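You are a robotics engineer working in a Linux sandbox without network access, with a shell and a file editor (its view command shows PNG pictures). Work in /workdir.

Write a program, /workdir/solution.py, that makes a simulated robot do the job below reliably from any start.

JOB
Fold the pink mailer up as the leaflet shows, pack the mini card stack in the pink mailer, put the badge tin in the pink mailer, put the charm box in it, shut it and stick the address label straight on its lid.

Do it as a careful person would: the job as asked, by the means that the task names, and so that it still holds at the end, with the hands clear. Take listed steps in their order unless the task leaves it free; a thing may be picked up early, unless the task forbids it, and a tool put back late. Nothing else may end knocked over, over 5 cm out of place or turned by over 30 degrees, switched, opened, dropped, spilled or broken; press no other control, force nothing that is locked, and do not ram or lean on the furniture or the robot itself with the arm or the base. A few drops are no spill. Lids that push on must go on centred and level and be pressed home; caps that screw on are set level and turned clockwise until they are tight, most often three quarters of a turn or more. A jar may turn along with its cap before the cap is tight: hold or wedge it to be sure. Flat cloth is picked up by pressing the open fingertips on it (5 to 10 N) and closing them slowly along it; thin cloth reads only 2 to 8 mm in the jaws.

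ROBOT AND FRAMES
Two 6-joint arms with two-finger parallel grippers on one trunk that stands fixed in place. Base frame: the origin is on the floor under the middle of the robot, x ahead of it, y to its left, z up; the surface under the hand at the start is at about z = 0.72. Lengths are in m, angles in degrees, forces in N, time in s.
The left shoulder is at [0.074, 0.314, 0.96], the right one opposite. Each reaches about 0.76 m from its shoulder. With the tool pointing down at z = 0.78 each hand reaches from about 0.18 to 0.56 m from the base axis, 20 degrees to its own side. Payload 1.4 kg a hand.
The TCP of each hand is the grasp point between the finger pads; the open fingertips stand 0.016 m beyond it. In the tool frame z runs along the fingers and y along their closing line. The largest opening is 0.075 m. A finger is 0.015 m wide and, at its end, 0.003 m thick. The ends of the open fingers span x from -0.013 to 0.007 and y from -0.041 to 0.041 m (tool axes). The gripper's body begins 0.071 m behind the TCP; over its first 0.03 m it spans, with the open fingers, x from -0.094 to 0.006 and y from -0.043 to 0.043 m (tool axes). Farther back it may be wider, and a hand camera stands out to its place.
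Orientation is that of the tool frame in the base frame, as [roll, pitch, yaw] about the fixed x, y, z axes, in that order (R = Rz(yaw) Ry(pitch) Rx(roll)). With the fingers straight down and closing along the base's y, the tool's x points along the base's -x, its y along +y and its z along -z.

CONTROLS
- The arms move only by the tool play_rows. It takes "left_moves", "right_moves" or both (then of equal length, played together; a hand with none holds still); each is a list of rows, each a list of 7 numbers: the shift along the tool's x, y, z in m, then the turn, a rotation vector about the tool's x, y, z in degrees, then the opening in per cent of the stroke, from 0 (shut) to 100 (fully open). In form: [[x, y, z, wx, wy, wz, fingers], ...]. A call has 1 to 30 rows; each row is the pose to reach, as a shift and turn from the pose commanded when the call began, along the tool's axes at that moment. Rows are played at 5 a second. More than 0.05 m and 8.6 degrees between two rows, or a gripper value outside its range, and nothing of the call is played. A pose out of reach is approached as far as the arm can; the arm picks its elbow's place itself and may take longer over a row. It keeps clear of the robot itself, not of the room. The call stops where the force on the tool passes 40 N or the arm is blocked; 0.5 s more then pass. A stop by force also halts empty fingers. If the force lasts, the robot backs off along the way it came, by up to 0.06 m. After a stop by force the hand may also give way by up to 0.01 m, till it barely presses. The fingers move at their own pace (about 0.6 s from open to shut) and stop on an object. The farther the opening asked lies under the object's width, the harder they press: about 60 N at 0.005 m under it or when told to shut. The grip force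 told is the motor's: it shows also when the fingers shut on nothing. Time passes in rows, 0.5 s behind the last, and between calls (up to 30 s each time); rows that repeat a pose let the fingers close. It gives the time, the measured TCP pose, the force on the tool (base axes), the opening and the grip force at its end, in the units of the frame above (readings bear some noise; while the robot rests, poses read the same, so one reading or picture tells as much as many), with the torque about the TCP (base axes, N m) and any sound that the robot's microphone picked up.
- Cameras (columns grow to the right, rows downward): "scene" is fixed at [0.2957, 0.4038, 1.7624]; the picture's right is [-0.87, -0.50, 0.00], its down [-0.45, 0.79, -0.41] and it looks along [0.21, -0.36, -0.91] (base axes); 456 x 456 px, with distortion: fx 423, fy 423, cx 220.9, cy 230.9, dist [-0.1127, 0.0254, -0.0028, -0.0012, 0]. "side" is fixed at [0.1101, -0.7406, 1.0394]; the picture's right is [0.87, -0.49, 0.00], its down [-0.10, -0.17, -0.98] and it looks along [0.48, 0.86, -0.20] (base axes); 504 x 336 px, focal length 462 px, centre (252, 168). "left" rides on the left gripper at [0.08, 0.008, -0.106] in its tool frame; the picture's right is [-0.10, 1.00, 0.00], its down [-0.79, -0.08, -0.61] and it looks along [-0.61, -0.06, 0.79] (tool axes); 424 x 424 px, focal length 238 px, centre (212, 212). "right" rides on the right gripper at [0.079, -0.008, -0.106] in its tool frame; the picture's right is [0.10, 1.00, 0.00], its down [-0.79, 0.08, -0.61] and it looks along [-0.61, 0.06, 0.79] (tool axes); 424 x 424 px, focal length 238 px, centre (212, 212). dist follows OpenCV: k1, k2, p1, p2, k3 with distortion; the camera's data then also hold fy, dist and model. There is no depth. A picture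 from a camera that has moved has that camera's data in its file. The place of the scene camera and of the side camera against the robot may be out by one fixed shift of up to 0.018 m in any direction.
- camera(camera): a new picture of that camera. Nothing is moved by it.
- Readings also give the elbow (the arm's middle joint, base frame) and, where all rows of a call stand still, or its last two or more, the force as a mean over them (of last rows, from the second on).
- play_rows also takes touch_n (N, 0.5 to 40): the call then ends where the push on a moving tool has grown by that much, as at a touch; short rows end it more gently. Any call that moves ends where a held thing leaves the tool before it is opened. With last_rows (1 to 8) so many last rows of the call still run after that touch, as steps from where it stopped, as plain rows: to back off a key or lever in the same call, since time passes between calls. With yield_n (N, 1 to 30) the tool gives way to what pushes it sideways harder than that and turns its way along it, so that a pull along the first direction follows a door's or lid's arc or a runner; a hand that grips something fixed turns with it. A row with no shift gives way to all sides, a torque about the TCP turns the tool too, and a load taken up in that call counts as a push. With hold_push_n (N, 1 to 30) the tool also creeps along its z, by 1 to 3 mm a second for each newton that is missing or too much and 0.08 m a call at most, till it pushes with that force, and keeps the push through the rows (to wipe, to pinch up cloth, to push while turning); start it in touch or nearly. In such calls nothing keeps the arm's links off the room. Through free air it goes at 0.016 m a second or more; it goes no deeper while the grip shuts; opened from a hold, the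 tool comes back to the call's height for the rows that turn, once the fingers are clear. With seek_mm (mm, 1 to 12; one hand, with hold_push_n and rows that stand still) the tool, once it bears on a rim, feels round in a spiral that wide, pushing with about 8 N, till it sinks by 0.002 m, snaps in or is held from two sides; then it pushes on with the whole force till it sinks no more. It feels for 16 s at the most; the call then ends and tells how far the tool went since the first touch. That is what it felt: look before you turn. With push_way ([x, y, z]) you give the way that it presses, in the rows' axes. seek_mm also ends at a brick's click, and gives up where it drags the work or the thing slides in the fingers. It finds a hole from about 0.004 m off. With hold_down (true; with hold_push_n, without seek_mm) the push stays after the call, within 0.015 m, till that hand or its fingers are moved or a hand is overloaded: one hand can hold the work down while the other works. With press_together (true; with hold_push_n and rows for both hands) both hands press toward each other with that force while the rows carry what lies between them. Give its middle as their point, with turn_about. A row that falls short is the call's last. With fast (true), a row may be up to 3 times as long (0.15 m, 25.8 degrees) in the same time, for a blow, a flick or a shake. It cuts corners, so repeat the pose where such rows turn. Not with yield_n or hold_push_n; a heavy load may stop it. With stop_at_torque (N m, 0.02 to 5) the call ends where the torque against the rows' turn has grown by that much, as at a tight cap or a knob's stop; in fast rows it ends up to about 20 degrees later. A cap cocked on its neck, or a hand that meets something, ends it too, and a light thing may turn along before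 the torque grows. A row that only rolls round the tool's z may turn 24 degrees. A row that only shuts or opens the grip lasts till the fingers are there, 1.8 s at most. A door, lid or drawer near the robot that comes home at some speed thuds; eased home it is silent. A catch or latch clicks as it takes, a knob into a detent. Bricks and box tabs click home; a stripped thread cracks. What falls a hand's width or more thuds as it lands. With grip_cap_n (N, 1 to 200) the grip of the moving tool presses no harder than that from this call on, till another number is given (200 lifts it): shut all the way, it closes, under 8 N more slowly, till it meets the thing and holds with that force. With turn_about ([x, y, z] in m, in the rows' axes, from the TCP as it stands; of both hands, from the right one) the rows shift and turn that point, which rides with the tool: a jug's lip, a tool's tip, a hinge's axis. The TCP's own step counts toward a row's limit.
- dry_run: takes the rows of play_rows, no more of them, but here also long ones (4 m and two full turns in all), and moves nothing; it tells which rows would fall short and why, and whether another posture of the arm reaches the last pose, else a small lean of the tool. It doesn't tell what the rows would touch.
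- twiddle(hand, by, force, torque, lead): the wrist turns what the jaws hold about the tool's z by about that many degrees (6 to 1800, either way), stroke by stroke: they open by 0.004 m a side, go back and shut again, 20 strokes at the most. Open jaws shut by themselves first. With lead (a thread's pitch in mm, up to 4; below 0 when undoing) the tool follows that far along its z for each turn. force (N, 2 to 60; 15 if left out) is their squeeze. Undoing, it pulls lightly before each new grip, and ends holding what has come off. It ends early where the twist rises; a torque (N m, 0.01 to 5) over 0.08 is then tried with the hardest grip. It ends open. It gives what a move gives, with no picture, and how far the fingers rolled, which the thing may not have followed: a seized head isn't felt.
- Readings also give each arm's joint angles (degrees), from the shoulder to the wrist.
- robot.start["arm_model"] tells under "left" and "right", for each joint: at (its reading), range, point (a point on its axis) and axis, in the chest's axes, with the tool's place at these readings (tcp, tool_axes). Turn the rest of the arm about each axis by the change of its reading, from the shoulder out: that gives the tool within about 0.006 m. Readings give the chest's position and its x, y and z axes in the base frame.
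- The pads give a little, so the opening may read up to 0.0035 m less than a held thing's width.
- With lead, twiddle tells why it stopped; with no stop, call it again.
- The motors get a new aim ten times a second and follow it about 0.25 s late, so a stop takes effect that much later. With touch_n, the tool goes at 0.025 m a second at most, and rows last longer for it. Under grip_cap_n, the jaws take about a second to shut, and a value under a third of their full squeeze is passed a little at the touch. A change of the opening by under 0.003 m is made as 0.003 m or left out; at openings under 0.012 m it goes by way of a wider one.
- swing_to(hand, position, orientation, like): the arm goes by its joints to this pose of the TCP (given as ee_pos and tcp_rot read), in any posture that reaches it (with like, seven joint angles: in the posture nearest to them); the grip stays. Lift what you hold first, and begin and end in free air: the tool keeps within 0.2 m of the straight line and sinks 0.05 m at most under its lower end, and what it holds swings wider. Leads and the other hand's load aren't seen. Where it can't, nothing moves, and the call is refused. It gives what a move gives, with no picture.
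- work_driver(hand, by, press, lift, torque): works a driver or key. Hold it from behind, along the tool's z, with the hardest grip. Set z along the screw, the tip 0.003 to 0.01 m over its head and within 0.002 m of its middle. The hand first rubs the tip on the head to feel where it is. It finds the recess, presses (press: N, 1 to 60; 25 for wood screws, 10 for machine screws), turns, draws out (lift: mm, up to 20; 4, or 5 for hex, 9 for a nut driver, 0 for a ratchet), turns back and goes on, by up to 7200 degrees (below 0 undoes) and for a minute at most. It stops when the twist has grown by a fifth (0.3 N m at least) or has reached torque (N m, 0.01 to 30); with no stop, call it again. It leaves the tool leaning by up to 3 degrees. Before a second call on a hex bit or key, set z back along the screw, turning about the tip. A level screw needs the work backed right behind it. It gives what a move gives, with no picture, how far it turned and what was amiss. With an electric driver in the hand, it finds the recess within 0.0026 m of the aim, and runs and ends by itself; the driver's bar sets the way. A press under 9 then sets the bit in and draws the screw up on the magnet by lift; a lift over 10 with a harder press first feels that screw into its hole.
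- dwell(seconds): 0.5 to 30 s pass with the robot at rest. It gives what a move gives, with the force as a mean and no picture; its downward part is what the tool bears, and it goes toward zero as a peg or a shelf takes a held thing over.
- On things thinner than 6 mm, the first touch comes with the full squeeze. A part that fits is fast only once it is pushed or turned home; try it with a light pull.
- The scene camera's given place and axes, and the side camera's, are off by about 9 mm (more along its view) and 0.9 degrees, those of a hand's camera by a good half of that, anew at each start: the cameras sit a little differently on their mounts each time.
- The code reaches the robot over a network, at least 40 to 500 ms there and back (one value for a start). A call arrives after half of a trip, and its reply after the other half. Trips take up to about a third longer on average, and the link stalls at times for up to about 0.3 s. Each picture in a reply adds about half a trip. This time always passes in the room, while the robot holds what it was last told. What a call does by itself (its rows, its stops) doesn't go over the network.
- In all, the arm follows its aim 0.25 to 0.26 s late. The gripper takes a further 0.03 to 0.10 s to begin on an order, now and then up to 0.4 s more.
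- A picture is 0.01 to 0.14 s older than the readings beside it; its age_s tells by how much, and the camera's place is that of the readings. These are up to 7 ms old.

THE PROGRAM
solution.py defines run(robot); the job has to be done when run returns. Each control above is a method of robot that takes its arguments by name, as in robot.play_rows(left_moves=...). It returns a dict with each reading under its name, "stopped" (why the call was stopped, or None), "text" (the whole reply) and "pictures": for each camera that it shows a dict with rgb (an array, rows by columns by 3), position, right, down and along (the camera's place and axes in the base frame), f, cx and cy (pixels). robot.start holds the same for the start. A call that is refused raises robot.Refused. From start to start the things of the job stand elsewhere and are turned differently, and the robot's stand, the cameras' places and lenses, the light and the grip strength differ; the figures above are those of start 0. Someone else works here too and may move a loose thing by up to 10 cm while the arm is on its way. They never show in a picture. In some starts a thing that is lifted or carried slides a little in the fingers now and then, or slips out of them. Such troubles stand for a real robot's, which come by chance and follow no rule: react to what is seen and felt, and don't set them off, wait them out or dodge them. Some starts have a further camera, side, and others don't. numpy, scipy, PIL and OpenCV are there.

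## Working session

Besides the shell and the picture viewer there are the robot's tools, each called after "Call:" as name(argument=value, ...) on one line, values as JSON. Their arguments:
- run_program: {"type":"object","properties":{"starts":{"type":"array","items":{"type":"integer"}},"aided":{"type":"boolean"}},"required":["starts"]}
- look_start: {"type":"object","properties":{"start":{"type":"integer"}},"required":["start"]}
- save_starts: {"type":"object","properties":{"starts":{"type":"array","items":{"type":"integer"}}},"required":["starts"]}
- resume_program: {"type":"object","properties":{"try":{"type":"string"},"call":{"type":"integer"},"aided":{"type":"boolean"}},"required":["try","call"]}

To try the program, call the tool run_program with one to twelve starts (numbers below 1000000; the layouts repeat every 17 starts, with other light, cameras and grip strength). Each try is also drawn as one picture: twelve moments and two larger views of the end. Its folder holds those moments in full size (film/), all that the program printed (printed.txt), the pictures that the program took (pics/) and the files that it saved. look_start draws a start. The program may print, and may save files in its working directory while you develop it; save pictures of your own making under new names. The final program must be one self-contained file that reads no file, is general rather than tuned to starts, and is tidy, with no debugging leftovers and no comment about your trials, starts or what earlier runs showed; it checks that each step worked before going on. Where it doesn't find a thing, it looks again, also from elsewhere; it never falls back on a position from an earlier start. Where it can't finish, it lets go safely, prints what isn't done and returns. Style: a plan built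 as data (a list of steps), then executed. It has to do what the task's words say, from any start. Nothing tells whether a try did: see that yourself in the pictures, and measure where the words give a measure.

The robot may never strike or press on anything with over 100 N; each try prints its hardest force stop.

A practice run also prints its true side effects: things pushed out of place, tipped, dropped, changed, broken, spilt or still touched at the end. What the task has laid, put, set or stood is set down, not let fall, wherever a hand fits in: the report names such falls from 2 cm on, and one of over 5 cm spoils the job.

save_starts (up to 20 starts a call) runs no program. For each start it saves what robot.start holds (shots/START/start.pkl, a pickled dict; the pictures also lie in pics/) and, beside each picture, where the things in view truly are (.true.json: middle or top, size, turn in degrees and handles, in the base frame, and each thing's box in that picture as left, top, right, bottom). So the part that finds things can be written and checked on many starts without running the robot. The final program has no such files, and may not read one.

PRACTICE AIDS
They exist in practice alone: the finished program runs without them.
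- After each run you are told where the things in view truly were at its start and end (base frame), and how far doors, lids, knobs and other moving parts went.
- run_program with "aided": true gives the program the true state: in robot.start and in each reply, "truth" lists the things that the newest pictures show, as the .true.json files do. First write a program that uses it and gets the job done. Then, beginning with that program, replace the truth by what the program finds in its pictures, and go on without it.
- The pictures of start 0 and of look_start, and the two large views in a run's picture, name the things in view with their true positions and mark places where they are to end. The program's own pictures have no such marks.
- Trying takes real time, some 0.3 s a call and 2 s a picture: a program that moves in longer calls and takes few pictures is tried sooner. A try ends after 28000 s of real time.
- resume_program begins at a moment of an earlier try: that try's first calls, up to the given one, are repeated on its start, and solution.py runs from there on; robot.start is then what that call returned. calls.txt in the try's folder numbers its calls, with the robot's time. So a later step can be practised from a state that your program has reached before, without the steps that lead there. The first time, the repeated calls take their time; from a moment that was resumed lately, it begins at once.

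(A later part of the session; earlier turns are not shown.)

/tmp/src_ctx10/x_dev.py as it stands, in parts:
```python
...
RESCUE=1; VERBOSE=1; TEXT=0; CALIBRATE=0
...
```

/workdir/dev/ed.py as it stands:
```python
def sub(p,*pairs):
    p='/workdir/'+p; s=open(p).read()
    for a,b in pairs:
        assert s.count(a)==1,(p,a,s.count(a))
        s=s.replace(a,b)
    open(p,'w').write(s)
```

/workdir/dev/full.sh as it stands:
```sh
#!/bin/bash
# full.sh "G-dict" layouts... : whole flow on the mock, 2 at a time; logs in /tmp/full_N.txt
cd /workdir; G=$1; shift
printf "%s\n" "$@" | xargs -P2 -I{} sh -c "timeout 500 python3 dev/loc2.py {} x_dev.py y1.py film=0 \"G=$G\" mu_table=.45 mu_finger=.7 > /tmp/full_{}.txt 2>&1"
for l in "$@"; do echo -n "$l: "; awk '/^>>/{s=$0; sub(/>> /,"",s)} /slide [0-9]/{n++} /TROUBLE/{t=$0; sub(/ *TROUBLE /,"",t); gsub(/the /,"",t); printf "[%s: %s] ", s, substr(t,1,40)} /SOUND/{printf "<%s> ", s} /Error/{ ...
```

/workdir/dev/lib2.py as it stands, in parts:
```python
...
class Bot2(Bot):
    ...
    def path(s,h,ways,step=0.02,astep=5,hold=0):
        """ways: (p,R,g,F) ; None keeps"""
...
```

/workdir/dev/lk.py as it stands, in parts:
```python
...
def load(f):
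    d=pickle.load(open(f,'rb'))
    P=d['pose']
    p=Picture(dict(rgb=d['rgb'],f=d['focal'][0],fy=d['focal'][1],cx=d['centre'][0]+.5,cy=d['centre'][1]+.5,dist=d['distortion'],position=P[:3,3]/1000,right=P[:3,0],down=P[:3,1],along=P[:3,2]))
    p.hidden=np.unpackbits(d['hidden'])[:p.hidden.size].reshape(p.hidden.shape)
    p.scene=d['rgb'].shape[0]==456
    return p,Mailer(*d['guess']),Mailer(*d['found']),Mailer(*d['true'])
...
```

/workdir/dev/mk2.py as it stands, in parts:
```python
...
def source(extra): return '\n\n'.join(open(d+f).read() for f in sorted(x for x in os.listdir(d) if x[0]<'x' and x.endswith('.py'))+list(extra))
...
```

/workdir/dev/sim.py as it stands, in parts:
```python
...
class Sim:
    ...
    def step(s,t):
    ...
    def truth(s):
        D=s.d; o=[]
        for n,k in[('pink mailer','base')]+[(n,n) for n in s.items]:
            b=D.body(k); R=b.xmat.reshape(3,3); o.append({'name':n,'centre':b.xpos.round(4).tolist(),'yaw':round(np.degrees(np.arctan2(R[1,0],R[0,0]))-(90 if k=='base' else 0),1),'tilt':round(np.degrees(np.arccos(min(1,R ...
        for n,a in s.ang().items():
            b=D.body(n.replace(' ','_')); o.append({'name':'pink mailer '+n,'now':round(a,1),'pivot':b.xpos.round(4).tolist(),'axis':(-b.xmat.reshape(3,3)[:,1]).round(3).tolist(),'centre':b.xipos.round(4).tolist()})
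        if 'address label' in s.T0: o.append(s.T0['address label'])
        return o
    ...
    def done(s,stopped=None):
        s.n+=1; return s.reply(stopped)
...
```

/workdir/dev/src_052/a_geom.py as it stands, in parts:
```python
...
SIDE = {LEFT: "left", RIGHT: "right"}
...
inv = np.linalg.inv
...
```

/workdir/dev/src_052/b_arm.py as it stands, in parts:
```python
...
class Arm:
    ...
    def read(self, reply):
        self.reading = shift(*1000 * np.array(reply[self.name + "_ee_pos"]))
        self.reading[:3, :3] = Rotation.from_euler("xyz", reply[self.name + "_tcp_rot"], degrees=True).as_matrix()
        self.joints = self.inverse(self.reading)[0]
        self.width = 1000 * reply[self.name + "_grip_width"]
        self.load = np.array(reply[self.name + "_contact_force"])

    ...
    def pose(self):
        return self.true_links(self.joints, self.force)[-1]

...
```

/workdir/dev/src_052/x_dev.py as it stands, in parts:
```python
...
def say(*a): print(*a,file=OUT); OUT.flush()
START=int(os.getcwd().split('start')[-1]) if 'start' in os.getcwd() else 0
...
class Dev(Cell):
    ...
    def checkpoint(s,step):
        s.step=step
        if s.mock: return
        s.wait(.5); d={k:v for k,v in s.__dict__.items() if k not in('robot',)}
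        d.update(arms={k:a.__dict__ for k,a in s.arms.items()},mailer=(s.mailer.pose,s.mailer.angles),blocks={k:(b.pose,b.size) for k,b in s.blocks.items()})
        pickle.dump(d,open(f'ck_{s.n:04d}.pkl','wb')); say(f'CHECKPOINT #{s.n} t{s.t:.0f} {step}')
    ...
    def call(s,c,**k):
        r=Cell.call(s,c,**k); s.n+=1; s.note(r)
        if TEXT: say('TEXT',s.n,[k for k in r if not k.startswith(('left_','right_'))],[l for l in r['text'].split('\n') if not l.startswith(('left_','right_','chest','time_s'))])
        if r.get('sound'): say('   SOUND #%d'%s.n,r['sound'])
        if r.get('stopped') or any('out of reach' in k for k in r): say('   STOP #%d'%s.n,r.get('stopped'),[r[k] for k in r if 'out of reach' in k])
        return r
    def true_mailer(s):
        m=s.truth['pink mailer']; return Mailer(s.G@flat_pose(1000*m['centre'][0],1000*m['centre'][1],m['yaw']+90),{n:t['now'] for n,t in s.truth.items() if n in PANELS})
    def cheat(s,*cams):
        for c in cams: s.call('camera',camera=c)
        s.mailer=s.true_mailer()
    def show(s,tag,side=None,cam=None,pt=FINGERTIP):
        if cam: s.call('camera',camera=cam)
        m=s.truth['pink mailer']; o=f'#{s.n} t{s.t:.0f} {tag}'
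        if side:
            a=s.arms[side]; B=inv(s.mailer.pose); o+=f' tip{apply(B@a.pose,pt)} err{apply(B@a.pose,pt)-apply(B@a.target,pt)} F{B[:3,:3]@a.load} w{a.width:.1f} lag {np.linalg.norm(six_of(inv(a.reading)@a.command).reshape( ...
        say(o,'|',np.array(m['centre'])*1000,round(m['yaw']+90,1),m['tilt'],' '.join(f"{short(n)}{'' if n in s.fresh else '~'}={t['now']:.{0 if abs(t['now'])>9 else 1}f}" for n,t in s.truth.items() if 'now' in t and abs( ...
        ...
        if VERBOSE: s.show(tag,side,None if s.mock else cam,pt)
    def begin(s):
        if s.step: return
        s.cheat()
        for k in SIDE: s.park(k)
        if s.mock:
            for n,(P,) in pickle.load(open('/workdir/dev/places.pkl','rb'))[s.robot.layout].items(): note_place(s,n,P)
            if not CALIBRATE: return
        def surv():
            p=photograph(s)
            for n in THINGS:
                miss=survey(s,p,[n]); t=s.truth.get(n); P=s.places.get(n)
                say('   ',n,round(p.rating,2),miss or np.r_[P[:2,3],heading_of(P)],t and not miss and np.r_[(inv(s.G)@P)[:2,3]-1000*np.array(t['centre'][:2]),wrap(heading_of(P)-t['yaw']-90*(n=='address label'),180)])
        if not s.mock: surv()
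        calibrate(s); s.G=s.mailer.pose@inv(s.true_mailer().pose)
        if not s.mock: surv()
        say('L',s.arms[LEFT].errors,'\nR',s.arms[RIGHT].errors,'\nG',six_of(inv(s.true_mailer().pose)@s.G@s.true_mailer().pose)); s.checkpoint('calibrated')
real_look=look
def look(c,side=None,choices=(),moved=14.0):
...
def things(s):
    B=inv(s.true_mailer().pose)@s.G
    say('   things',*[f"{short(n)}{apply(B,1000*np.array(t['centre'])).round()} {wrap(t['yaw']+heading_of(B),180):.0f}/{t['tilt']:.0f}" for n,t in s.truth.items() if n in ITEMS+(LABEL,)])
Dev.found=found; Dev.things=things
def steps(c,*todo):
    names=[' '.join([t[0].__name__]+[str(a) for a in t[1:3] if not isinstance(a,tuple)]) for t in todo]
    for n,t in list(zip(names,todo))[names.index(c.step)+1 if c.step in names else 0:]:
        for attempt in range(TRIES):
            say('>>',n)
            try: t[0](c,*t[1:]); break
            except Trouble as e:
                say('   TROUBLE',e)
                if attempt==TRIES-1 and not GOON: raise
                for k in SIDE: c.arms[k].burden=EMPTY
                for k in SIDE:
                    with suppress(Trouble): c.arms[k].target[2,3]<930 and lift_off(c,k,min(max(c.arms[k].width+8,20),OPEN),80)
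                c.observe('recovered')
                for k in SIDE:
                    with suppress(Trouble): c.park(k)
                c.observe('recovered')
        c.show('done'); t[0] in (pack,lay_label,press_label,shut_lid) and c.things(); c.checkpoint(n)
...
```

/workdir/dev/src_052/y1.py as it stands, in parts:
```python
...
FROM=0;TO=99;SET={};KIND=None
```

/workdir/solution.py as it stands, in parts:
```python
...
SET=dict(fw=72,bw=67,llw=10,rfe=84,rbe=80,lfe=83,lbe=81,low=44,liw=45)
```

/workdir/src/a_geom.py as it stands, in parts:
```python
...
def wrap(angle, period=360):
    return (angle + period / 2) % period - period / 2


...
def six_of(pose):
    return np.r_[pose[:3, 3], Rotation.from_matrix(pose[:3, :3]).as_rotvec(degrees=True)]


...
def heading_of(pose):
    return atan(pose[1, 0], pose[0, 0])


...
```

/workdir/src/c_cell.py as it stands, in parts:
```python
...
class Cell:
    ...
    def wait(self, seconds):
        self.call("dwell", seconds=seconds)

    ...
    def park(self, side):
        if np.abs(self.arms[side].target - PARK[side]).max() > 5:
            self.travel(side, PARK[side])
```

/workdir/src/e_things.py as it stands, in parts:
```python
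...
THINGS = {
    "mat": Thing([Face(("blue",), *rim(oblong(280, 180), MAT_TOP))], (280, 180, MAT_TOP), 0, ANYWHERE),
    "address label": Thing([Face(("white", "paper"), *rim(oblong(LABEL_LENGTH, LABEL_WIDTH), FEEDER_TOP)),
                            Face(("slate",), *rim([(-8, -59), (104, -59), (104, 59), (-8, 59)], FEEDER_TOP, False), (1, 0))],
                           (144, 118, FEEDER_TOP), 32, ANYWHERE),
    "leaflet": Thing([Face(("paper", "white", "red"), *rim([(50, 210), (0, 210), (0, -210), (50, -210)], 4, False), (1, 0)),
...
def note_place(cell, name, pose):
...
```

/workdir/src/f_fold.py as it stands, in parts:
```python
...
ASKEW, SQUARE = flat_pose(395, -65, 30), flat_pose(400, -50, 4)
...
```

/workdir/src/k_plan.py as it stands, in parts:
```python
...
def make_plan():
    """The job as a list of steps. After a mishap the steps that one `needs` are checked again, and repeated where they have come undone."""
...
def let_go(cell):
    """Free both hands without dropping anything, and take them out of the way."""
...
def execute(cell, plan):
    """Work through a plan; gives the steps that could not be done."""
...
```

```bash
cd /workdir/dev; python3 - <<'E'
from ed import sub
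import re
s=open('../src/x_dev.py').read()
a=s.index("    def begin(s):"); b=s.index("real_look=look")
s=s[:a]+s[b:]
a=s.index("def steps(c,*todo):")
s=s[:a]+'''real_find=find_everything
def find_everything(s):
    if s.mock and not CALIBRATE:
        s.cheat()
        for k in SIDE: s.park(k)
        for n,(P,) in pickle.load(open('/workdir/dev/places.pkl','rb'))[s.robot.layout].items(): note_place(s,n,P)
        s.robot.set(**SET); s.wait(.5); s.cheat(); s.station=SQUARE if FROM>11 else ASKEW; return
    real_find(s); s.G=s.mailer.pose@inv(s.true_mailer().pose)
    for n in THINGS:
        t=s.truth.get(n); P=s.places.get(n)
        if t: say('   ',n,np.r_[(inv(s.G)@P)[:2,3]-1000*np.array(t['centre'][:2]),wrap(heading_of(P)-t['yaw']-90*(n=='address label'),180)])
    say('G',six_of(inv(s.true_mailer().pose)@s.G@s.true_mailer().pose))
real_perform=perform
def perform(c,step):
    if step.done and step.done(c): return
    say('>>',step.name); t=time.time()
    try: real_perform(c,step)
    except (Trouble,c.robot.Refused) as e: say('   TROUBLE',e); c.show('then'); raise
    c.show('done'); step.action in (pack,lay_label,press_label,shut_lid) and c.things(); c.checkpoint(step.name)
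TRIES=3; RESCUE=1; VERBOSE=1; TEXT=0; CALIBRATE=0; FROM=1; TO=99; SET={}
def run(robot):
    import traceback
    global CELL,ATTEMPTS
    CELL=c=Dev(robot); ATTEMPTS=TRIES
    try:
        plan=variant(c,make_plan()); names=[s.name for s in plan]
        undone=execute(c,plan[names.index(c.step)+1:TO] if c.step else plan[:1]+plan[FROM:TO])
        let_go(c); c.mock or c.call('camera',camera='scene'); c.show('END'); say('UNDONE',len(undone),undone and undone[0].name)
    except Exception: say(''.join(traceback.format_exc().splitlines(True)[-7:]))
'''
open('../src/x_dev.py','w').write(s)
open('../src/y1.py','w').write('''def variant(c,plan):
    global FLATTEN,WEIGHTS
    WEIGHTS=((3,8,14),(4,11,18))[START%2]
    FLATTEN=(20,30,38)[START%3]
    return plan
''')
E
cd ..; python3 - <<'E'
import sys; sys.path.insert(0,'dev')
from mk2 import source
G={'__name__':'s'}; exec(source([]),G)
for i,s in enumerate(G['make_plan']()): print(i,s.name)
E
time dev/full.sh "{'TRIES':2}" 2 5
```

```text
0 find everything
1 slide the blank into reach
2 loosen the front wall
3 loosen the left wing
4 raise the back wall
5 crease the back wall
6 raise the front wall
7 crease the front wall
8 fold the right front ear in
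9 fold the right back ear in
10 turn the mailer square
11 fold the left front ear in
12 fold the left back ear in
13 raise the left outer wall
14 straighten the back wall for the left side
15 roll the left inner wall in
16 raise the right outer wall
17 straighten the back wall for the right side
18 roll the right inner wall in
19 pack the mini card stack
20 pack the badge tin
21 pack the charm box
22 fold the left wing in
23 fold the right wing in
24 crease the tuck flap
25 shut the lid
26 lay the label on the lid
27 press the label on
2: [roll the left inner wall in: it has not come out as it should] [roll the left inner wall in: it has not come out as it should] END roll the left inner wall in t631 slides 16  [(lf-1_1, left_inner_wall), (lf1_1, left_inner_wall), (lf1_1, left_outer_wall), (lf1_1, left_wall_top), (rf-1_1, front_wall), (rf1_1, front_wall), (rf1_1, right_front_ear)]
5: [roll the left inner wall in: it has not come out as it should] [roll the left inner wall in: it has not come out as it should] END roll the left inner wall in t550 slides 7  [(lf-1_1, left_inner_wall), (lf1_1, left_inner_wall), (lf1_1, left_outer_wall), (rf-1_1, front_wall), (rf1_1, front_wall), (rf1_1, right_front_ear), (rrail, table)]
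real	1m55.888s
user	3m23.314s
sys	0m0.305s
```

```bash
cd /workdir; sed -n '/>> raise the left outer/,$p' /tmp/full_5.txt | cut -c1-260 | head -70; grep -n "sound" dev/sim.py | head
```

```text
>> raise the left outer wall
   thread left 0.3s room 15 effort 7 {'mailer': (-2, 1)} 22/-90/58 0/-90/70
   thread right 0.2s room 33 effort 4 {} -89/87/30 -89/87/30
#144 t444 lifted tip[-62.4 -30.  116. ] err[-0.5 -0.1 -1.2] F[ 5.5  0.8 -2.1] w2.9 lag [4. 1.] | [384.9 -69.7 792.9] 15.5 2.0 fw=74 bw=74 lfe=91 lbe=94 llw=-29 rfe=90 rbe=91
#145 t447 under tip[-21.9 195.9  36.2] err[ 0.1  0.4 -0.2] F[-0.6  4.2  6.2] w0.0 lag [3. 0.] | [384.6 -69.6 792.2] 15.6 3.2 fw=73 bw=74 lfe=91 lbe=94 llw=-29 rfe=90 rbe=91
#146 t451 down tip[-52.6 -29.8  43.8] err[0.5 0.2 0.3] F[-3.1 -0.9 19.4] w2.9 lag [47.  8.] | [386.1 -69.1 721.4] 15.3 0.0 fw=88 bw=74 lfe=91 lbe=94 low=18 lwt=6.4 liw=6.0 llw=-29 rfe=90 rbe=91
#147 t455 up tip[-21.6  98.7 112.1] err[ 0.4  0.5 -1. ] F[-1.6  4.8  2.7] w-0.0 lag [5. 0.] | [386.1 -69.1 721.4] 15.3 0.0 fw=88 bw=74 lfe=91 lbe=94 low=82 lwt=4.7 liw=4.2 llw=-29 rfe=90 rbe=91
   thread left 0.1s room 17 effort 1 {} 44/-76/12
#151 t468 done | [386.2 -69.1 721.4] 15.3 0.0 fw=88 bw=74 lfe=91 lbe=93 low=48 llw=-29 rfe=90 rbe=91
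>> straighten the back wall for the left side
   thread left 0.2s room 1 effort 42 {'mat': (-2, 1), 'mailer': (-12, 2)} -2/-125/57 -20/-131/60
#154 t477 upright tip[55.7 58.8 54.3] err[-0.5 -1.2  0.9] F[-15.2   5.    2.9] w0.0 lag [7. 1.] | [386.2 -69.1 721.4] 15.4 0.0 fw=88 bw=92 l=0.8 lfe=91 lbe=93 low=46 llw=-29 rfe=90 rbe=91
#155 t480 done | [386.2 -69.1 721.4] 15.4 0.0 fw=88 bw=81 lfe=91 lbe=93 low=46 llw=-29 rfe=90 rbe=91
>> roll the left inner wall in
   thread left 0.2s room 28 effort 15 {'mailer': (-6, 13)} 3/-77/39 0/-0/20
#157 t488 in tip[-16.  186.   71.6] err[ 0.   0.3 -0.1] F[-3.5  4.7  4.9] w12.0 lag [3. 0.] | [386.2 -69.1 721.4] 15.4 0.0 fw=88 bw=79 lfe=91 lbe=93 low=45 llw=-29 rfe=90 rbe=91
#158 t491 roll tip[-15.3  98.3  96. ] err[ 0.7 -3.7  3.9] F[-3.1  7.   4.1] w25.8 lag [4. 0.] | [386.2 -69.1 721.4] 15.4 0.0 fw=88 bw=78 lfe=91 lbe=93 low=90 lwt=3.7 liw=3.1 llw=-29 rfe=90 rbe=91
#159 t492 roll tip[-14.7  90.6  92.1] err[ 1.3 -5.9  4.9] F[ 4.9 -1.  -0.7] w40.9 lag [2. 1.] | [386.2 -69.1 721.4] 15.4 0.0 fw=88 bw=78 lfe=91 lbe=93 low=90 lwt=15 liw=10 llw=-29 rfe=90 rbe=91
#160 t494 roll tip[-14.3  82.5  82.2] err[ 1.7 -7.3  6.8] F[-2.1  5.6  6.8] w57.6 lag [11.  2.] | [386.2 -69.2 721.4] 15.4 0.0 fw=88 bw=78 lfe=91 lbe=93 low=90 lwt=31 liw=13 llw=-29 rfe=90 rbe=91
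#161 t495 roll tip[-14.4  73.2  70.8] err[ 1.6 -7.8  6.4] F[1.6 0.7 6.8] w55.4 lag [24.  4.] | [386.2 -69.2 721.4] 15.4 0.0 fw=88 bw=78 lfe=91 lbe=93 low=90 lwt=51 liw=13 llw=-29 rfe=90 rbe=91
#162 t496 roll tip[-14.7  73.5  58.4] err[ 1.3 -0.3  0.9] F[-1.4  7.6  5.3] w38.0 lag [18.  3.] | [386.2 -69.2 721.4] 15.4 0.0 fw=88 bw=78 lfe=91 lbe=96 low=90 lwt=69 liw=28 llw=-29 rfe=90 rbe=91
#163 t498 roll tip[-14.7  74.9  49.8] err[ 1.3 -0.4  1.2] F[-2.   7.7  6.7] w32.7 lag [21.  4.] | [386.2 -69.2 721.4] 15.4 0.0 fw=88 bw=78 lfe=91 lbe=97 low=90 lwt=72 liw=51 llw=-29 rfe=90 rbe=91
#164 t499 roll tip[-14.6  76.9  43.2] err[ 1.4 -0.4  3.6] F[-1.1  8.3  8.4] w26.9 lag [19.  3.] | [386.2 -69.2 721.4] 15.4 0.0 fw=88 bw=78 lfe=91 lbe=96 low=90 lwt=71 liw=73 llw=-29 rfe=90 rbe=91
#165 t500 roll tip[-14.1  80.8  34.4] err[1.9 0.3 3.7] F[-0.3  7.9  7.5] w19.1 lag [14.  1.] | [386.2 -69.2 721.4] 15.4 0.0 fw=88 bw=78 lfe=91 lbe=90 low=89 lwt=67 liw=97 llw=-29 rfe=90 rbe=91
#166 t501 roll tip[-14.1  84.2  32.5] err[ 1.9 -0.5  7.1] F[-6.2  8.8  6.8] w11.1 lag [17.  3.] | [386.2 -69.2 721.4] 15.4 0.0 fw=88 bw=78 lfe=89 lbe=91 low=90 lwt=67 liw=110 llw=-29 rfe=90 rbe=91
#167 t503 pinch tip[-14.1  84.8  32.4] err[1.9 0.  7.1] F[-4.   7.2  7.9] w10.0 lag [17.  2.] | [386.2 -69.2 721.4] 15.4 0.0 fw=88 bw=78 lfe=90 lbe=90 low=90 lwt=65 liw=114 llw=-29 rfe=90 rbe=91
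#168 t505 pinch tip[-14.3  85.   30.4] err[1.7 0.2 5.1] F[-2.8  6.4 16.3] w9.4 lag [48.  7.] | [386.2 -69.2 721.4] 15.4 0.0 fw=88 bw=79 lfe=89 lbe=90 low=90 lwt=64 liw=116 llw=-29 rfe=90 rbe=91
#169 t507 pinch tip[-16.5  85.2  13.9] err[ -0.5   0.4 -11.4] F[ 1.  -0.7 16.3] w9.0 lag [70. 11.] | [386.2 -69.2 721.4] 15.4 0.0 fw=88 bw=79 lfe=89 lbe=90 low=90 lwt=61 liw=119 llw=-29 rfe=90 rbe=91
#170 t509 pinch tip[-16.4  85.   13.8] err[ -0.4   0.3 -11.5] F[ 1.  -0.9 16.8] w9.0 lag [70. 11.] | [386.2 -69.2 721.4] 15.4 0.0 fw=88 bw=79 lfe=90 lbe=90 low=90 lwt=61 liw=119 llw=-29 rfe=91 rbe=91
#171 t511 open tip[-16.9  84.5  16.7] err[-0.9 -0.3 -8.6] F[-0.1  0.  -3.6] w26.1 lag [6. 1.] | [386.2 -69.2 721.4] 15.4 0.0 fw=88 bw=79 lfe=90 lbe=89 low=89 lwt=59 liw=112 llw=-29 rfe=91 rbe=91
   thread left 0.2s room 27 effort 0 {} -175/7/36
   TROUBLE it has not come out as it should
#176 t524 then | [386.5 -69.  721.4] 15.6 0.0 fw=88 bw=77 lfe=90 lbe=89 low=57 lwt=38 liw=71 llw=-29 rfe=91 rbe=91
Trouble as I tried to roll the left inner wall in: it has not come out as it should
   thread right 0.2s room 20 effort 0 {} -96/44/24
>> straighten the back wall for the left side
   thread left 0.1s room 2 effort 27 {'mailer': (-10, 2)} -18/-125/57 -20/-131/60
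   thread right 0.1s room 33 effort 4 {} -89/87/30 -89/87/30
#183 t547 upright tip[56.2 59.3 54.2] err[-0.  -0.7  0.8] F[-13.    4.7   2.5] w0.0 lag [7. 1.] | [386.5 -68.9 721.4] 15.6 0.0 fw=88 bw=92 l=0.7 lfe=90 lbe=91 low=55 lwt=37 liw=70 llw=-29 rfe=90 rbe=91
#184 t550 done | [386.5 -68.9 721.4] 15.6 0.0 fw=88 bw=80 lfe=90 lbe=92 low=55 lwt=37 liw=70 llw=-29 rfe=90 rbe=91
>> roll the left inner wall in
   thread left 0.2s room 29 effort 15 {'mailer': (-6, 13)} 6/-65/41 0/0/20
#186 t557 in tip[-15.9 110.5  80.8] err[ 0.1  0.2 -0.1] F[-1.   5.1  3.5] w18.2 lag [3. 0.] | [386.5 -68.9 721.4] 15.6 0.0 fw=88 bw=79 lfe=90 lbe=92 low=55 lwt=37 liw=70 llw=-29 rfe=90 rbe=91
#187 t560 roll tip[-14.2  46.5  90.2] err[  1.8 -39.2  46.4] F[-6.   5.  15.2] w68.0 lag [51.  9.] | [386.5 -68.9 721.4] 15.6 0.0 fw=88 bw=87 l=0.8 lfe=91 lbe=95 low=89 lwt=78 liw=72 llw=-29 rfe=90 rbe=91
#188 t560 roll tip[-14.   45.2  88.7] err[  2.  -40.2  44.6] F[-4.1 -0.   5.9] w68.3 lag [42.  8.] | [386.5 -68.9 721.4] 15.6 0.0 fw=88 bw=82 l=0.7 lfe=91 lbe=93 low=89 lwt=80 liw=73 llw=-29 rfe=90 rbe=91
#189 t561 roll tip[-13.9  46.1  88.1] err[  2.1 -39.4  43.9] F[-2.9 -0.   7.9] w68.3 lag [51.  9.] | [386.5 -68.9 721.4] 15.6 0.0 fw=88 bw=82 l=0.6 lfe=91 lbe=89 low=88 lwt=83 liw=73 llw=-29 rfe=90 rbe=91
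#190 t562 roll tip[-11.4  47.4  78.9] err[  4.6 -35.1  40.8] F[-5.7  5.6 16.7] w51.3 lag [62. 11.] | [386.6 -68.9 721.4] 15.6 0.0 fw=88 bw=82 l=0.5 lfe=91 lbe=90 low=89 lwt=84 liw=72 llw=-29 rfe=90 rbe=91
#191 t564 roll tip[-8.3 56.6 63.9] err[  7.7 -23.6  25.1] F[-2.   2.9  7.1] w22.9 lag [41.  7.] | [386.6 -68.9 721.4] 15.6 0.0 fw=88 bw=82 l=0.5 lfe=91 lbe=89 low=87 lwt=69 liw=74 llw=-29 rfe=90 rbe=91
#192 t565 roll tip[-8.  60.4 58.1] err[  8.  -23.4  19.6] F[0.6 1.6 3.9] w14.0 lag [39.  7.] | [386.5 -68.9 721.4] 15.6 0.0 fw=88 bw=82 l=0.5 lfe=91 lbe=89 low=86 lwt=58 liw=82 llw=-29 rfe=90 rbe=91
#193 t566 roll tip[-8.  60.3 51.9] err[  8.  -24.1  16.6] F[0.  3.1 6.4] w11.8 lag [43.  8.] | [386.5 -68.9 721.4] 15.6 0.0 fw=88 bw=82 l=0.5 lfe=91 lbe=89 low=87 lwt=59 liw=87 llw=-29 rfe=90 rbe=91
#194 t568 roll tip[-9.  58.6 43. ] err[  7.  -24.3  13.2] F[-0.7  4.1  4.8] w14.0 lag [35.  6.] | [386.5 -68.9 721.4] 15.6 0.0 fw=88 bw=82 l=0.5 lfe=91 lbe=89 low=88 lwt=64 liw=91 llw=-29 rfe=90 rbe=91
#195 t569 roll tip[-11.2  61.5  36.5] err[  4.8 -23.3  11.1] F[-3.   1.5  4.3] w9.8 lag [34.  6.] | [386.5 -68.9 721.4] 15.6 0.0 fw=88 bw=82 l=0.5 lfe=91 lbe=89 low=88 lwt=66 liw=94 llw=-29 rfe=90 rbe=91
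#196 t570 pinch tip[-12.4  65.8  32.4] err[  3.6 -19.    7. ] F[-0.3 -3.3  3.5] w-0.1 lag [29.  5.] | [386.5 -68.8 721.4] 15.6 0.0 fw=88 bw=82 lfe=90 lbe=89 low=88 lwt=67 liw=94 llw=-29 rfe=90 rbe=91
#197 t573 pinch tip[-12.9  64.4  28.8] err[  3.1 -20.4   3.4] F[ 0.2 -4.6 11.3] w-0.2 lag [61. 10.] | [386.5 -68.8 721.4] 15.6 0.0 fw=88 bw=82 lfe=90 lbe=89 low=88 lwt=70 liw=92 llw=-29 rfe=90 rbe=91
#198 t575 pinch tip[-14.3  61.4  21. ] err[  1.7 -23.4  -4.3] F[ 2.7 -7.3 15.3] w-0.3 lag [91. 15.] | [386.5 -68.8 721.4] 15.6 0.0 fw=88 bw=83 lfe=90 lbe=89 low=88 lwt=73 liw=89 llw=-29 rfe=90 rbe=91
#199 t577 pinch tip[-14.4  61.3  20.5] err[  1.6 -23.5  -4.8] F[ 2.5 -8.2 14.9] w-0.3 lag [91. 15.] | [386.5 -68.7 721.4] 15.6 0.0 fw=88 bw=83 lfe=90 lbe=89 low=88 lwt=74 liw=88 llw=-29 rfe=90 rbe=91
#200 t579 open tip[-14.5  50.8  28.6] err[  1.5 -34.    3.3] F[-0.1 -9.2 -4.6] w25.7 lag [35.  7.] | [385.8 -66.9 721.4] 15.9 0.0 fw=88 bw=83 lfe=90 lbe=89 low=88 lwt=62 liw=97 llw=-29 rfe=90 rbe=91
   thread left 0.1s room 27 effort 0 {} -176/7/36
   TROUBLE it has not come out as it should
#205 t591 then | [385.9 -66.6 721.4] 16.0 0.0 fw=87 bw=79 lfe=90 lbe=89 low=57 lwt=44 liw=70 llw=-29 rfe=90 rbe=91
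Trouble as I tried to roll the left inner wall in: it has not come out as it should
#206 t597 END | [385.9 -66.6 721.4] 16.0 0.0 fw=85 bw=78 lfe=90 lbe=90 low=57 lwt=44 liw=70 llw=-29 rfe=90 rbe=91
UNDONE 13 roll the left inner wall in
near {'d': 0.012, 'who': ('left_cap7', 'beam'), 'call': 144} hits [('lf-1_1', 'left_inner_wall'), ('lf1_1', 'left_inner_wall'), ('lf1_1', 'left_outer_wall'), ('rf-1_1', 'front_wall'), ('rf1_1', 'front_wall'), ('rf1_1', 'right_front_ear'), ('rrail', 'table')]
127:                if n not in s.latched and abs(th[i[0]]-90)<8 and th[i].sum()>266 and abs(th[i[1]]-90)<float(os.environ.get("CLICK",14)): s.latched.add(n); s.sound='click'
164:        if s.__dict__.pop('sound',None): r['sound']='a click'
```

```bash
cd /workdir; sed -n '/>> raise the back/,/>> raise the left outer/p' /tmp/full_5.txt | cut -c1-230 | grep -v "thread" | head -60; sed -n 95,135p dev/sim.py | cut -c1-260
```

```text
>> raise the back wall
#53 t98 at tip[166.4 102.4  15.3] err[-0.4  3.7 -4. ] F[-2.2  6.3  2.7] w24.0 lag [4. 0.] | [ 391.9 -145.1  721.4] 27.1 0.0 fw=22 llw=22
#54 t99 grip tip[169.   97.4  19. ] err[ 2.2 -1.3 -0.3] F[-1.4  3.   3. ] w2.8 lag [6. 1.] | [ 393.4 -144.2  721.4] 26.9 0.0 fw=23 bw=0.5 l=-0.8 tf=0.5 llw=40
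#55 t102 turn tip[127.9 108.6  87.9] err[ 7.4  3.3 -6. ] F[ 5.8 -3.1 -4.6] w2.3 lag [15.  3.] | [ 397.  -140.9  721.4] 25.6 0.0 fw=23 bw=50 l=3.7 tf=0.5 llw=3.3
#57 t121 flat tip[  2.2 100.9 102.7] err[ 8.1  1.5 -0.3] F[-0.1  5.8  3.5] w2.8 lag [8. 1.] | [ 395.7 -141.4  721.4] 26.8 0.0 fw=22 bw=126 l=2.0 llw=-37
#58 t124 back tip[103.3 105.3 103.8] err[ 1.5  0.2 -1.5] F[-3.   3.9  1.9] w1.6 lag [1. 1.] | [ 397.6 -140.8  721.4] 26.3 0.0 fw=22 bw=70 l=-3.2 llw=-6.7
#63 t138 done | [ 397.3 -140.6  721.4] 26.4 0.0 fw=22 bw=75 llw=-29
>> raise the front wall
#66 t150 at tip[-87.2 -49.9  27.3] err[-0.1  0.1 -0. ] F[-1.6 -5.1  5.1] w45.1 lag [6. 1.] | [ 397.3 -140.6  721.4] 26.4 0.0 fw=22 bw=75 llw=-29
#67 t151 grip tip[-86.5 -49.9  27.6] err[0.6 0.1 0.2] F[-1.8 -3.4  3.6] w2.9 lag [6. 1.] | [ 398.  -140.3  721.8] 26.9 0.2 fw=36 bw=74 llw=-29
#68 t154 turn tip[-41.3 -50.   46. ] err[ 2.6 -0.   1.1] F[-6.   3.6  6.5] w2.9 lag [14.  3.] | [ 400.4 -139.8  721.9] 26.8 0.3 fw=99 bw=75 llw=-29 row=0.6
#73 t166 done | [ 399.2 -140.9  721.4] 26.8 0.0 fw=51 bw=75 llw=-29
>> crease the front wall
#78 t182 in tip[-103.9  -56.4   35.7] err[-0.1  0.2  0.3] F[-1.5 -2.8  3.9] w-0.0 lag [5. 1.] | [ 399.2 -140.9  721.4] 26.8 0.0 fw=53 bw=74 llw=-29
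#79 t185 over tip[-20.8 -46.5  37.5] err[-4.9 -6.5  2.2] F[-10.   -5.4   6.3] w-0.1 lag [12.  2.] | [ 399.5 -140.9  721.4] 26.9 0.0 fw=136 bw=74 lfe=-2.7 llw=-29 rfe=-2.7
#80 t186 bear tip[-20.5 -45.9  36.4] err[-6.4 -5.9  3.2] F[-3.9 -6.6 11.3] w-0.1 lag [12.  2.] | [ 399.6 -140.8  721.4] 27.0 0.0 fw=136 bw=74 lfe=-3.3 llw=-29 rfe=-3.3
#81 t188 bear tip[-20.1 -45.8  35.9] err[-8.  -5.8  5.1] F[-19.   -2.3  25.9] w-0.1 lag [27.  3.] | [ 399.6 -140.8  721.4] 27.0 0.0 fw=137 bw=74 lfe=-4.1 llw=-29 rfe=-4.1
#82 t189 bear tip[-20.  -45.8  35.6] err[-9.6 -5.8  7.4] F[-21.7  -1.4  35.5] w-0.1 lag [43.  5.] | [ 399.6 -140.8  721.4] 27.0 0.0 fw=137 bw=74 lfe=-4.9 llw=-29 rfe=-4.9
#83 t219 held tip[-22.2 -44.6  32.9] err[-11.8  -4.6   4.7] F[-19.8  -2.6  35.3] w-0.1 lag [40.  5.] | [ 400.2 -140.5  721.4] 27.1 0.0 fw=137 bw=74 lfe=-5.4 llw=-29 rfe=-5.4
#88 t234 done | [ 400.4 -140.4  721.4] 27.3 0.0 fw=87 bw=74 llw=-29
>> fold the right front ear in
#93 t250 in tip[ -72.2 -119.1   21.4] err[-0.1  0.1  0.1] F[-0.4 -1.7  2.3] w-0.0 lag [6. 1.] | [ 400.4 -140.4  721.4] 27.3 0.0 fw=84 bw=74 llw=-29
#95 t262 held tip[-31.3 -58.5  20.2] err[-0.3 -0.8  0.5] F[ 5.3 -5.3 -2.3] w-0.0 lag [7. 1.] | [ 400.4 -140.4  721.4] 27.3 0.0 fw=82 bw=74 llw=-29 rfe=152
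#100 t276 done | [ 400.3 -140.2  721.4] 27.3 0.0 fw=83 bw=74 llw=-29 rfe=94
>> fold the right back ear in
   NO WAY right [ 400. -140.   27.]
   NO WAY right [400. -70.  30.]
   slide 77 [ -2.2 -76.4   2.3]
   slide 3 [-1.  -2.8  0. ]
#107 t302 in tip[  86.8 -119.8   14.3] err[ 0.6 -0.3  1.6] F[ 1.2 -3.6  1.5] w-0.0 lag [6. 1.] | [370.3 -73.  721.4] 25.0 0.0 fw=83 bw=74 llw=-29 rfe=91
#109 t315 held tip[ 41.2 -59.   23.4] err[ 2.9 -2.7  0.2] F[-5.4 -0.8  2.9] w-0.0 lag [5. 0.] | [370.3 -73.  721.4] 25.0 0.0 fw=83 bw=68 llw=-29 rfe=90 rbe=154
#114 t331 done | [370.3 -73.  721.4] 25.0 0.0 fw=84 bw=72 llw=-29 rfe=90 rbe=95
>> turn the mailer square
   slide 34 [-15.    0.9  10. ]
   slide 2 [0.7 1.3 0.6]
#116 t339 done | [385.3 -68.6 721.4] 15.6 0.0 fw=83 bw=72 llw=-29 rfe=90 rbe=94
>> fold the left front ear in
#120 t352 in tip[-75.3 119.5  19.6] err[ 0.1  0.3 -0.2] F[1.7 3.8 6.9] w-0.0 lag [3. 0.] | [385.3 -68.6 721.4] 15.6 0.0 fw=83 bw=73 llw=-29 rfe=90 rbe=92
#122 t364 held tip[-34.5  58.9  17.7] err[-0.9  2.  -3. ] F[-1.4  5.2  2.8] w-0.0 lag [7. 1.] | [385.3 -68.6 721.4] 15.6 0.0 fw=82 bw=74 lfe=154 llw=-29 rfe=90 rbe=92
#127 t379 done | [385.3 -68.6 721.4] 15.6 0.0 fw=82 bw=74 lfe=96 llw=-29 rfe=90 rbe=91
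>> fold the left back ear in
#132 t396 in tip[ 85.5 119.8  13.5] err[ 0.2  0.3 -0.1] F[-3.5  3.6  4.1] w0.0 lag [4. 0.] | [385.3 -68.6 721.4] 15.6 0.0 fw=83 bw=74 lfe=93 llw=-29 rfe=90 rbe=91
#134 t409 held tip[40.4 57.7 23.4] err[3.1 0.9 0.2] F[-2.2  3.5  5.1] w-0.0 lag [4. 1.] | [385.3 -68.6 721.4] 15.6 0.0 fw=84 bw=71 lfe=92 lbe=157 llw=-29 rfe=90 rbe=91
#139 t425 done | [385.3 -68.6 721.4] 15.6 0.0 fw=84 bw=73 lfe=91 lbe=97 llw=-29 rfe=90 rbe=91
>> raise the left outer wall
        M.dof_frictionloss[M.jnt_dofadr[s.hj]]=.1*s.My; M.dof_damping[M.jnt_dofadr[s.hj]]=.06*s.My; s.peak=float(os.environ.get('PEAK',.15))
        s.qa={h:np.array([M.joint(f'{h}{i}').qposadr[0] for i in range(6)]) for h in H}
        s.off={h:s.rng.normal(size=6)*err*A(.3,.4,.6,1.2,1.2,1.5) for h in H}
        s.aim={h:s.ch[h].at.copy() for h in H}; s.flt={h:s.aim[h].copy() for h in H}; s.cmd={h:s.ch[h].fk(s.aim[h]) for h in H}; s.g={h:100. for h in H}; s.gf=dict(s.g); s.cap={h:60 for h in H}
        for h in H:
            D.qpos[s.qa[h]]=np.radians(s.off[h])
            for sg in(1,-1): D.joint(f'{h}_f{sg}').qpos=.0375
        s.latched=set(); s.hits={}; s.n=0; s.film=[]; s.filming=0; s.near={}; s.verbose=True; s.polys=None
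        s.cams={c:{k:v for k,v in S['pictures'][c].items() if k!='rgb'} for c in('scene','side') if c in S['pictures']}
        s.step(0.1); s.start=s.reply(); s.start['arm_model']=S['arm_model']; s.start['pictures']={h:s.cam(h,False) for h in H}; s.render=True
    # state
    def snap(s): return pickle.dumps(({k:getattr(s,k) for k in('rest','mx','aim','flt','cmd','g','gf','cap','latched','n')},s.d.qpos.copy(),s.d.qvel.copy(),s.d.time))
    def load(s,b):
        k,q,v,t=pickle.loads(b); s.__dict__.update(k); s.d.qpos[:]=q; s.d.qvel[:]=v; s.d.time=t; s.m.qpos_spring[s.hq]=np.radians(s.rest); mj.mj_forward(s.m,s.d); s.step(.02); s.start=s.reply(); s.start['arm_model']=s.S0['arm_model']
    def set(s,**a):
        for n,v in a.items():
            v,m=v if isinstance(v,tuple) else (v,max(v/.62+7,7) if v>3 else 7); i=[''.join(w[0] for w in x.split()) for x in s.hn].index(n); s.mx[i]=m; s.rest[i]=v-.1*(m-.45*(m-7))*(v>3); s.d.qpos[s.hq[i]]=np.radians(v)
        s.m.qpos_spring[s.hq]=np.radians(s.rest); mj.mj_forward(s.m,s.d)
    def q(s,h): return np.degrees(s.d.qpos[s.qa[h]])+s.ch[h].at-s.off[h]
    def ang(s): return dict(zip(s.hn,np.degrees(s.d.qpos[s.hq])))
    def step(s,t):
        M,D=s.m,s.d
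        for _ in range(int(round(t/.02))):
            for k,h in enumerate(H):
                s.flt[h]+=(s.aim[h]-s.flt[h])*.12; D.ctrl[6*k:6*k+6]=np.radians(s.flt[h]-s.ch[h].at+s.off[h])
                s.gf[h]+=np.clip(s.g[h]-s.gf[h],-3.4 if s.gf[h]>20 else -1,3.4); D.ctrl[12+k]=s.gf[h]*.000375; M.actuator_forcerange[12+k,0]=-2*min(30,s.cap[h])
            th=np.degrees(D.qpos[s.hq]); r=s.rest
            s.mx=np.maximum(s.mx,th); gap=s.mx-.45*(s.mx-7); k=.9*s.My*np.interp(s.mx,(7,10.5,16,40,180),(.68,1,1+s.peak,1,1.05))/gap
            r[:]=np.maximum(r,np.where(th>7,th-gap,-99)); r+=np.maximum(0,np.where(th>7,th-.68*gap,-99)-r)*.02/4; r[:]=np.minimum(r,th+np.maximum(.3*gap,8))
            M.jnt_stiffness[s.hj]=k*57.3
            for n in('left','right'):
                i=[s.hn.index(n+x) for x in(' outer wall',' wall top',' inner wall')]
                if n not in s.latched and abs(th[i[0]]-90)<8 and th[i].sum()>266 and abs(th[i[1]]-90)<float(os.environ.get("CLICK",14)): s.latched.add(n); s.sound='click'
                if n in s.latched: r[i]=90; M.jnt_stiffness[s.hj[i]]=s.My[i]*10
            M.qpos_spring[s.hq]=np.radians(r); mj.mj_step(M,D,10)
            for g1,g2 in D.contact.geom[:D.ncon]:
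                if M.geom_contype[g1]==4 or M.geom_contype[g2]==4:
                    a,b=(g1,g2) if M.geom_contype[g1]==4 else (g2,g1); s.hits[(M.geom(a).name,M.geom(b).name or 'mat')]=1
            if getattr(s,'log',None) and s.log[0]<D.time<s.log[1] and int(D.time/s.log[2]+1e-6)!=int((D.time-.02)/s.log[2]+1e-6):
                t=s.truth()[0]; print('  t%.1f'%D.time,(np.array(t['centre'])*1e3).round(0),round(t['yaw']+90),t['tilt'],' '.join(''.join(w[0] for w in n.split())+'=%.0f'%a for n,a in s.ang().items() if abs(a)>3),' '.join('%s:%s=%.0f'%(sh(a),sh(b),v) for (a,b)
            if s.filming and int(D.time/s.filming+1e-6)!=int((D.time-.02)/s.filming+1e-6): s.film.append(s.view())
```

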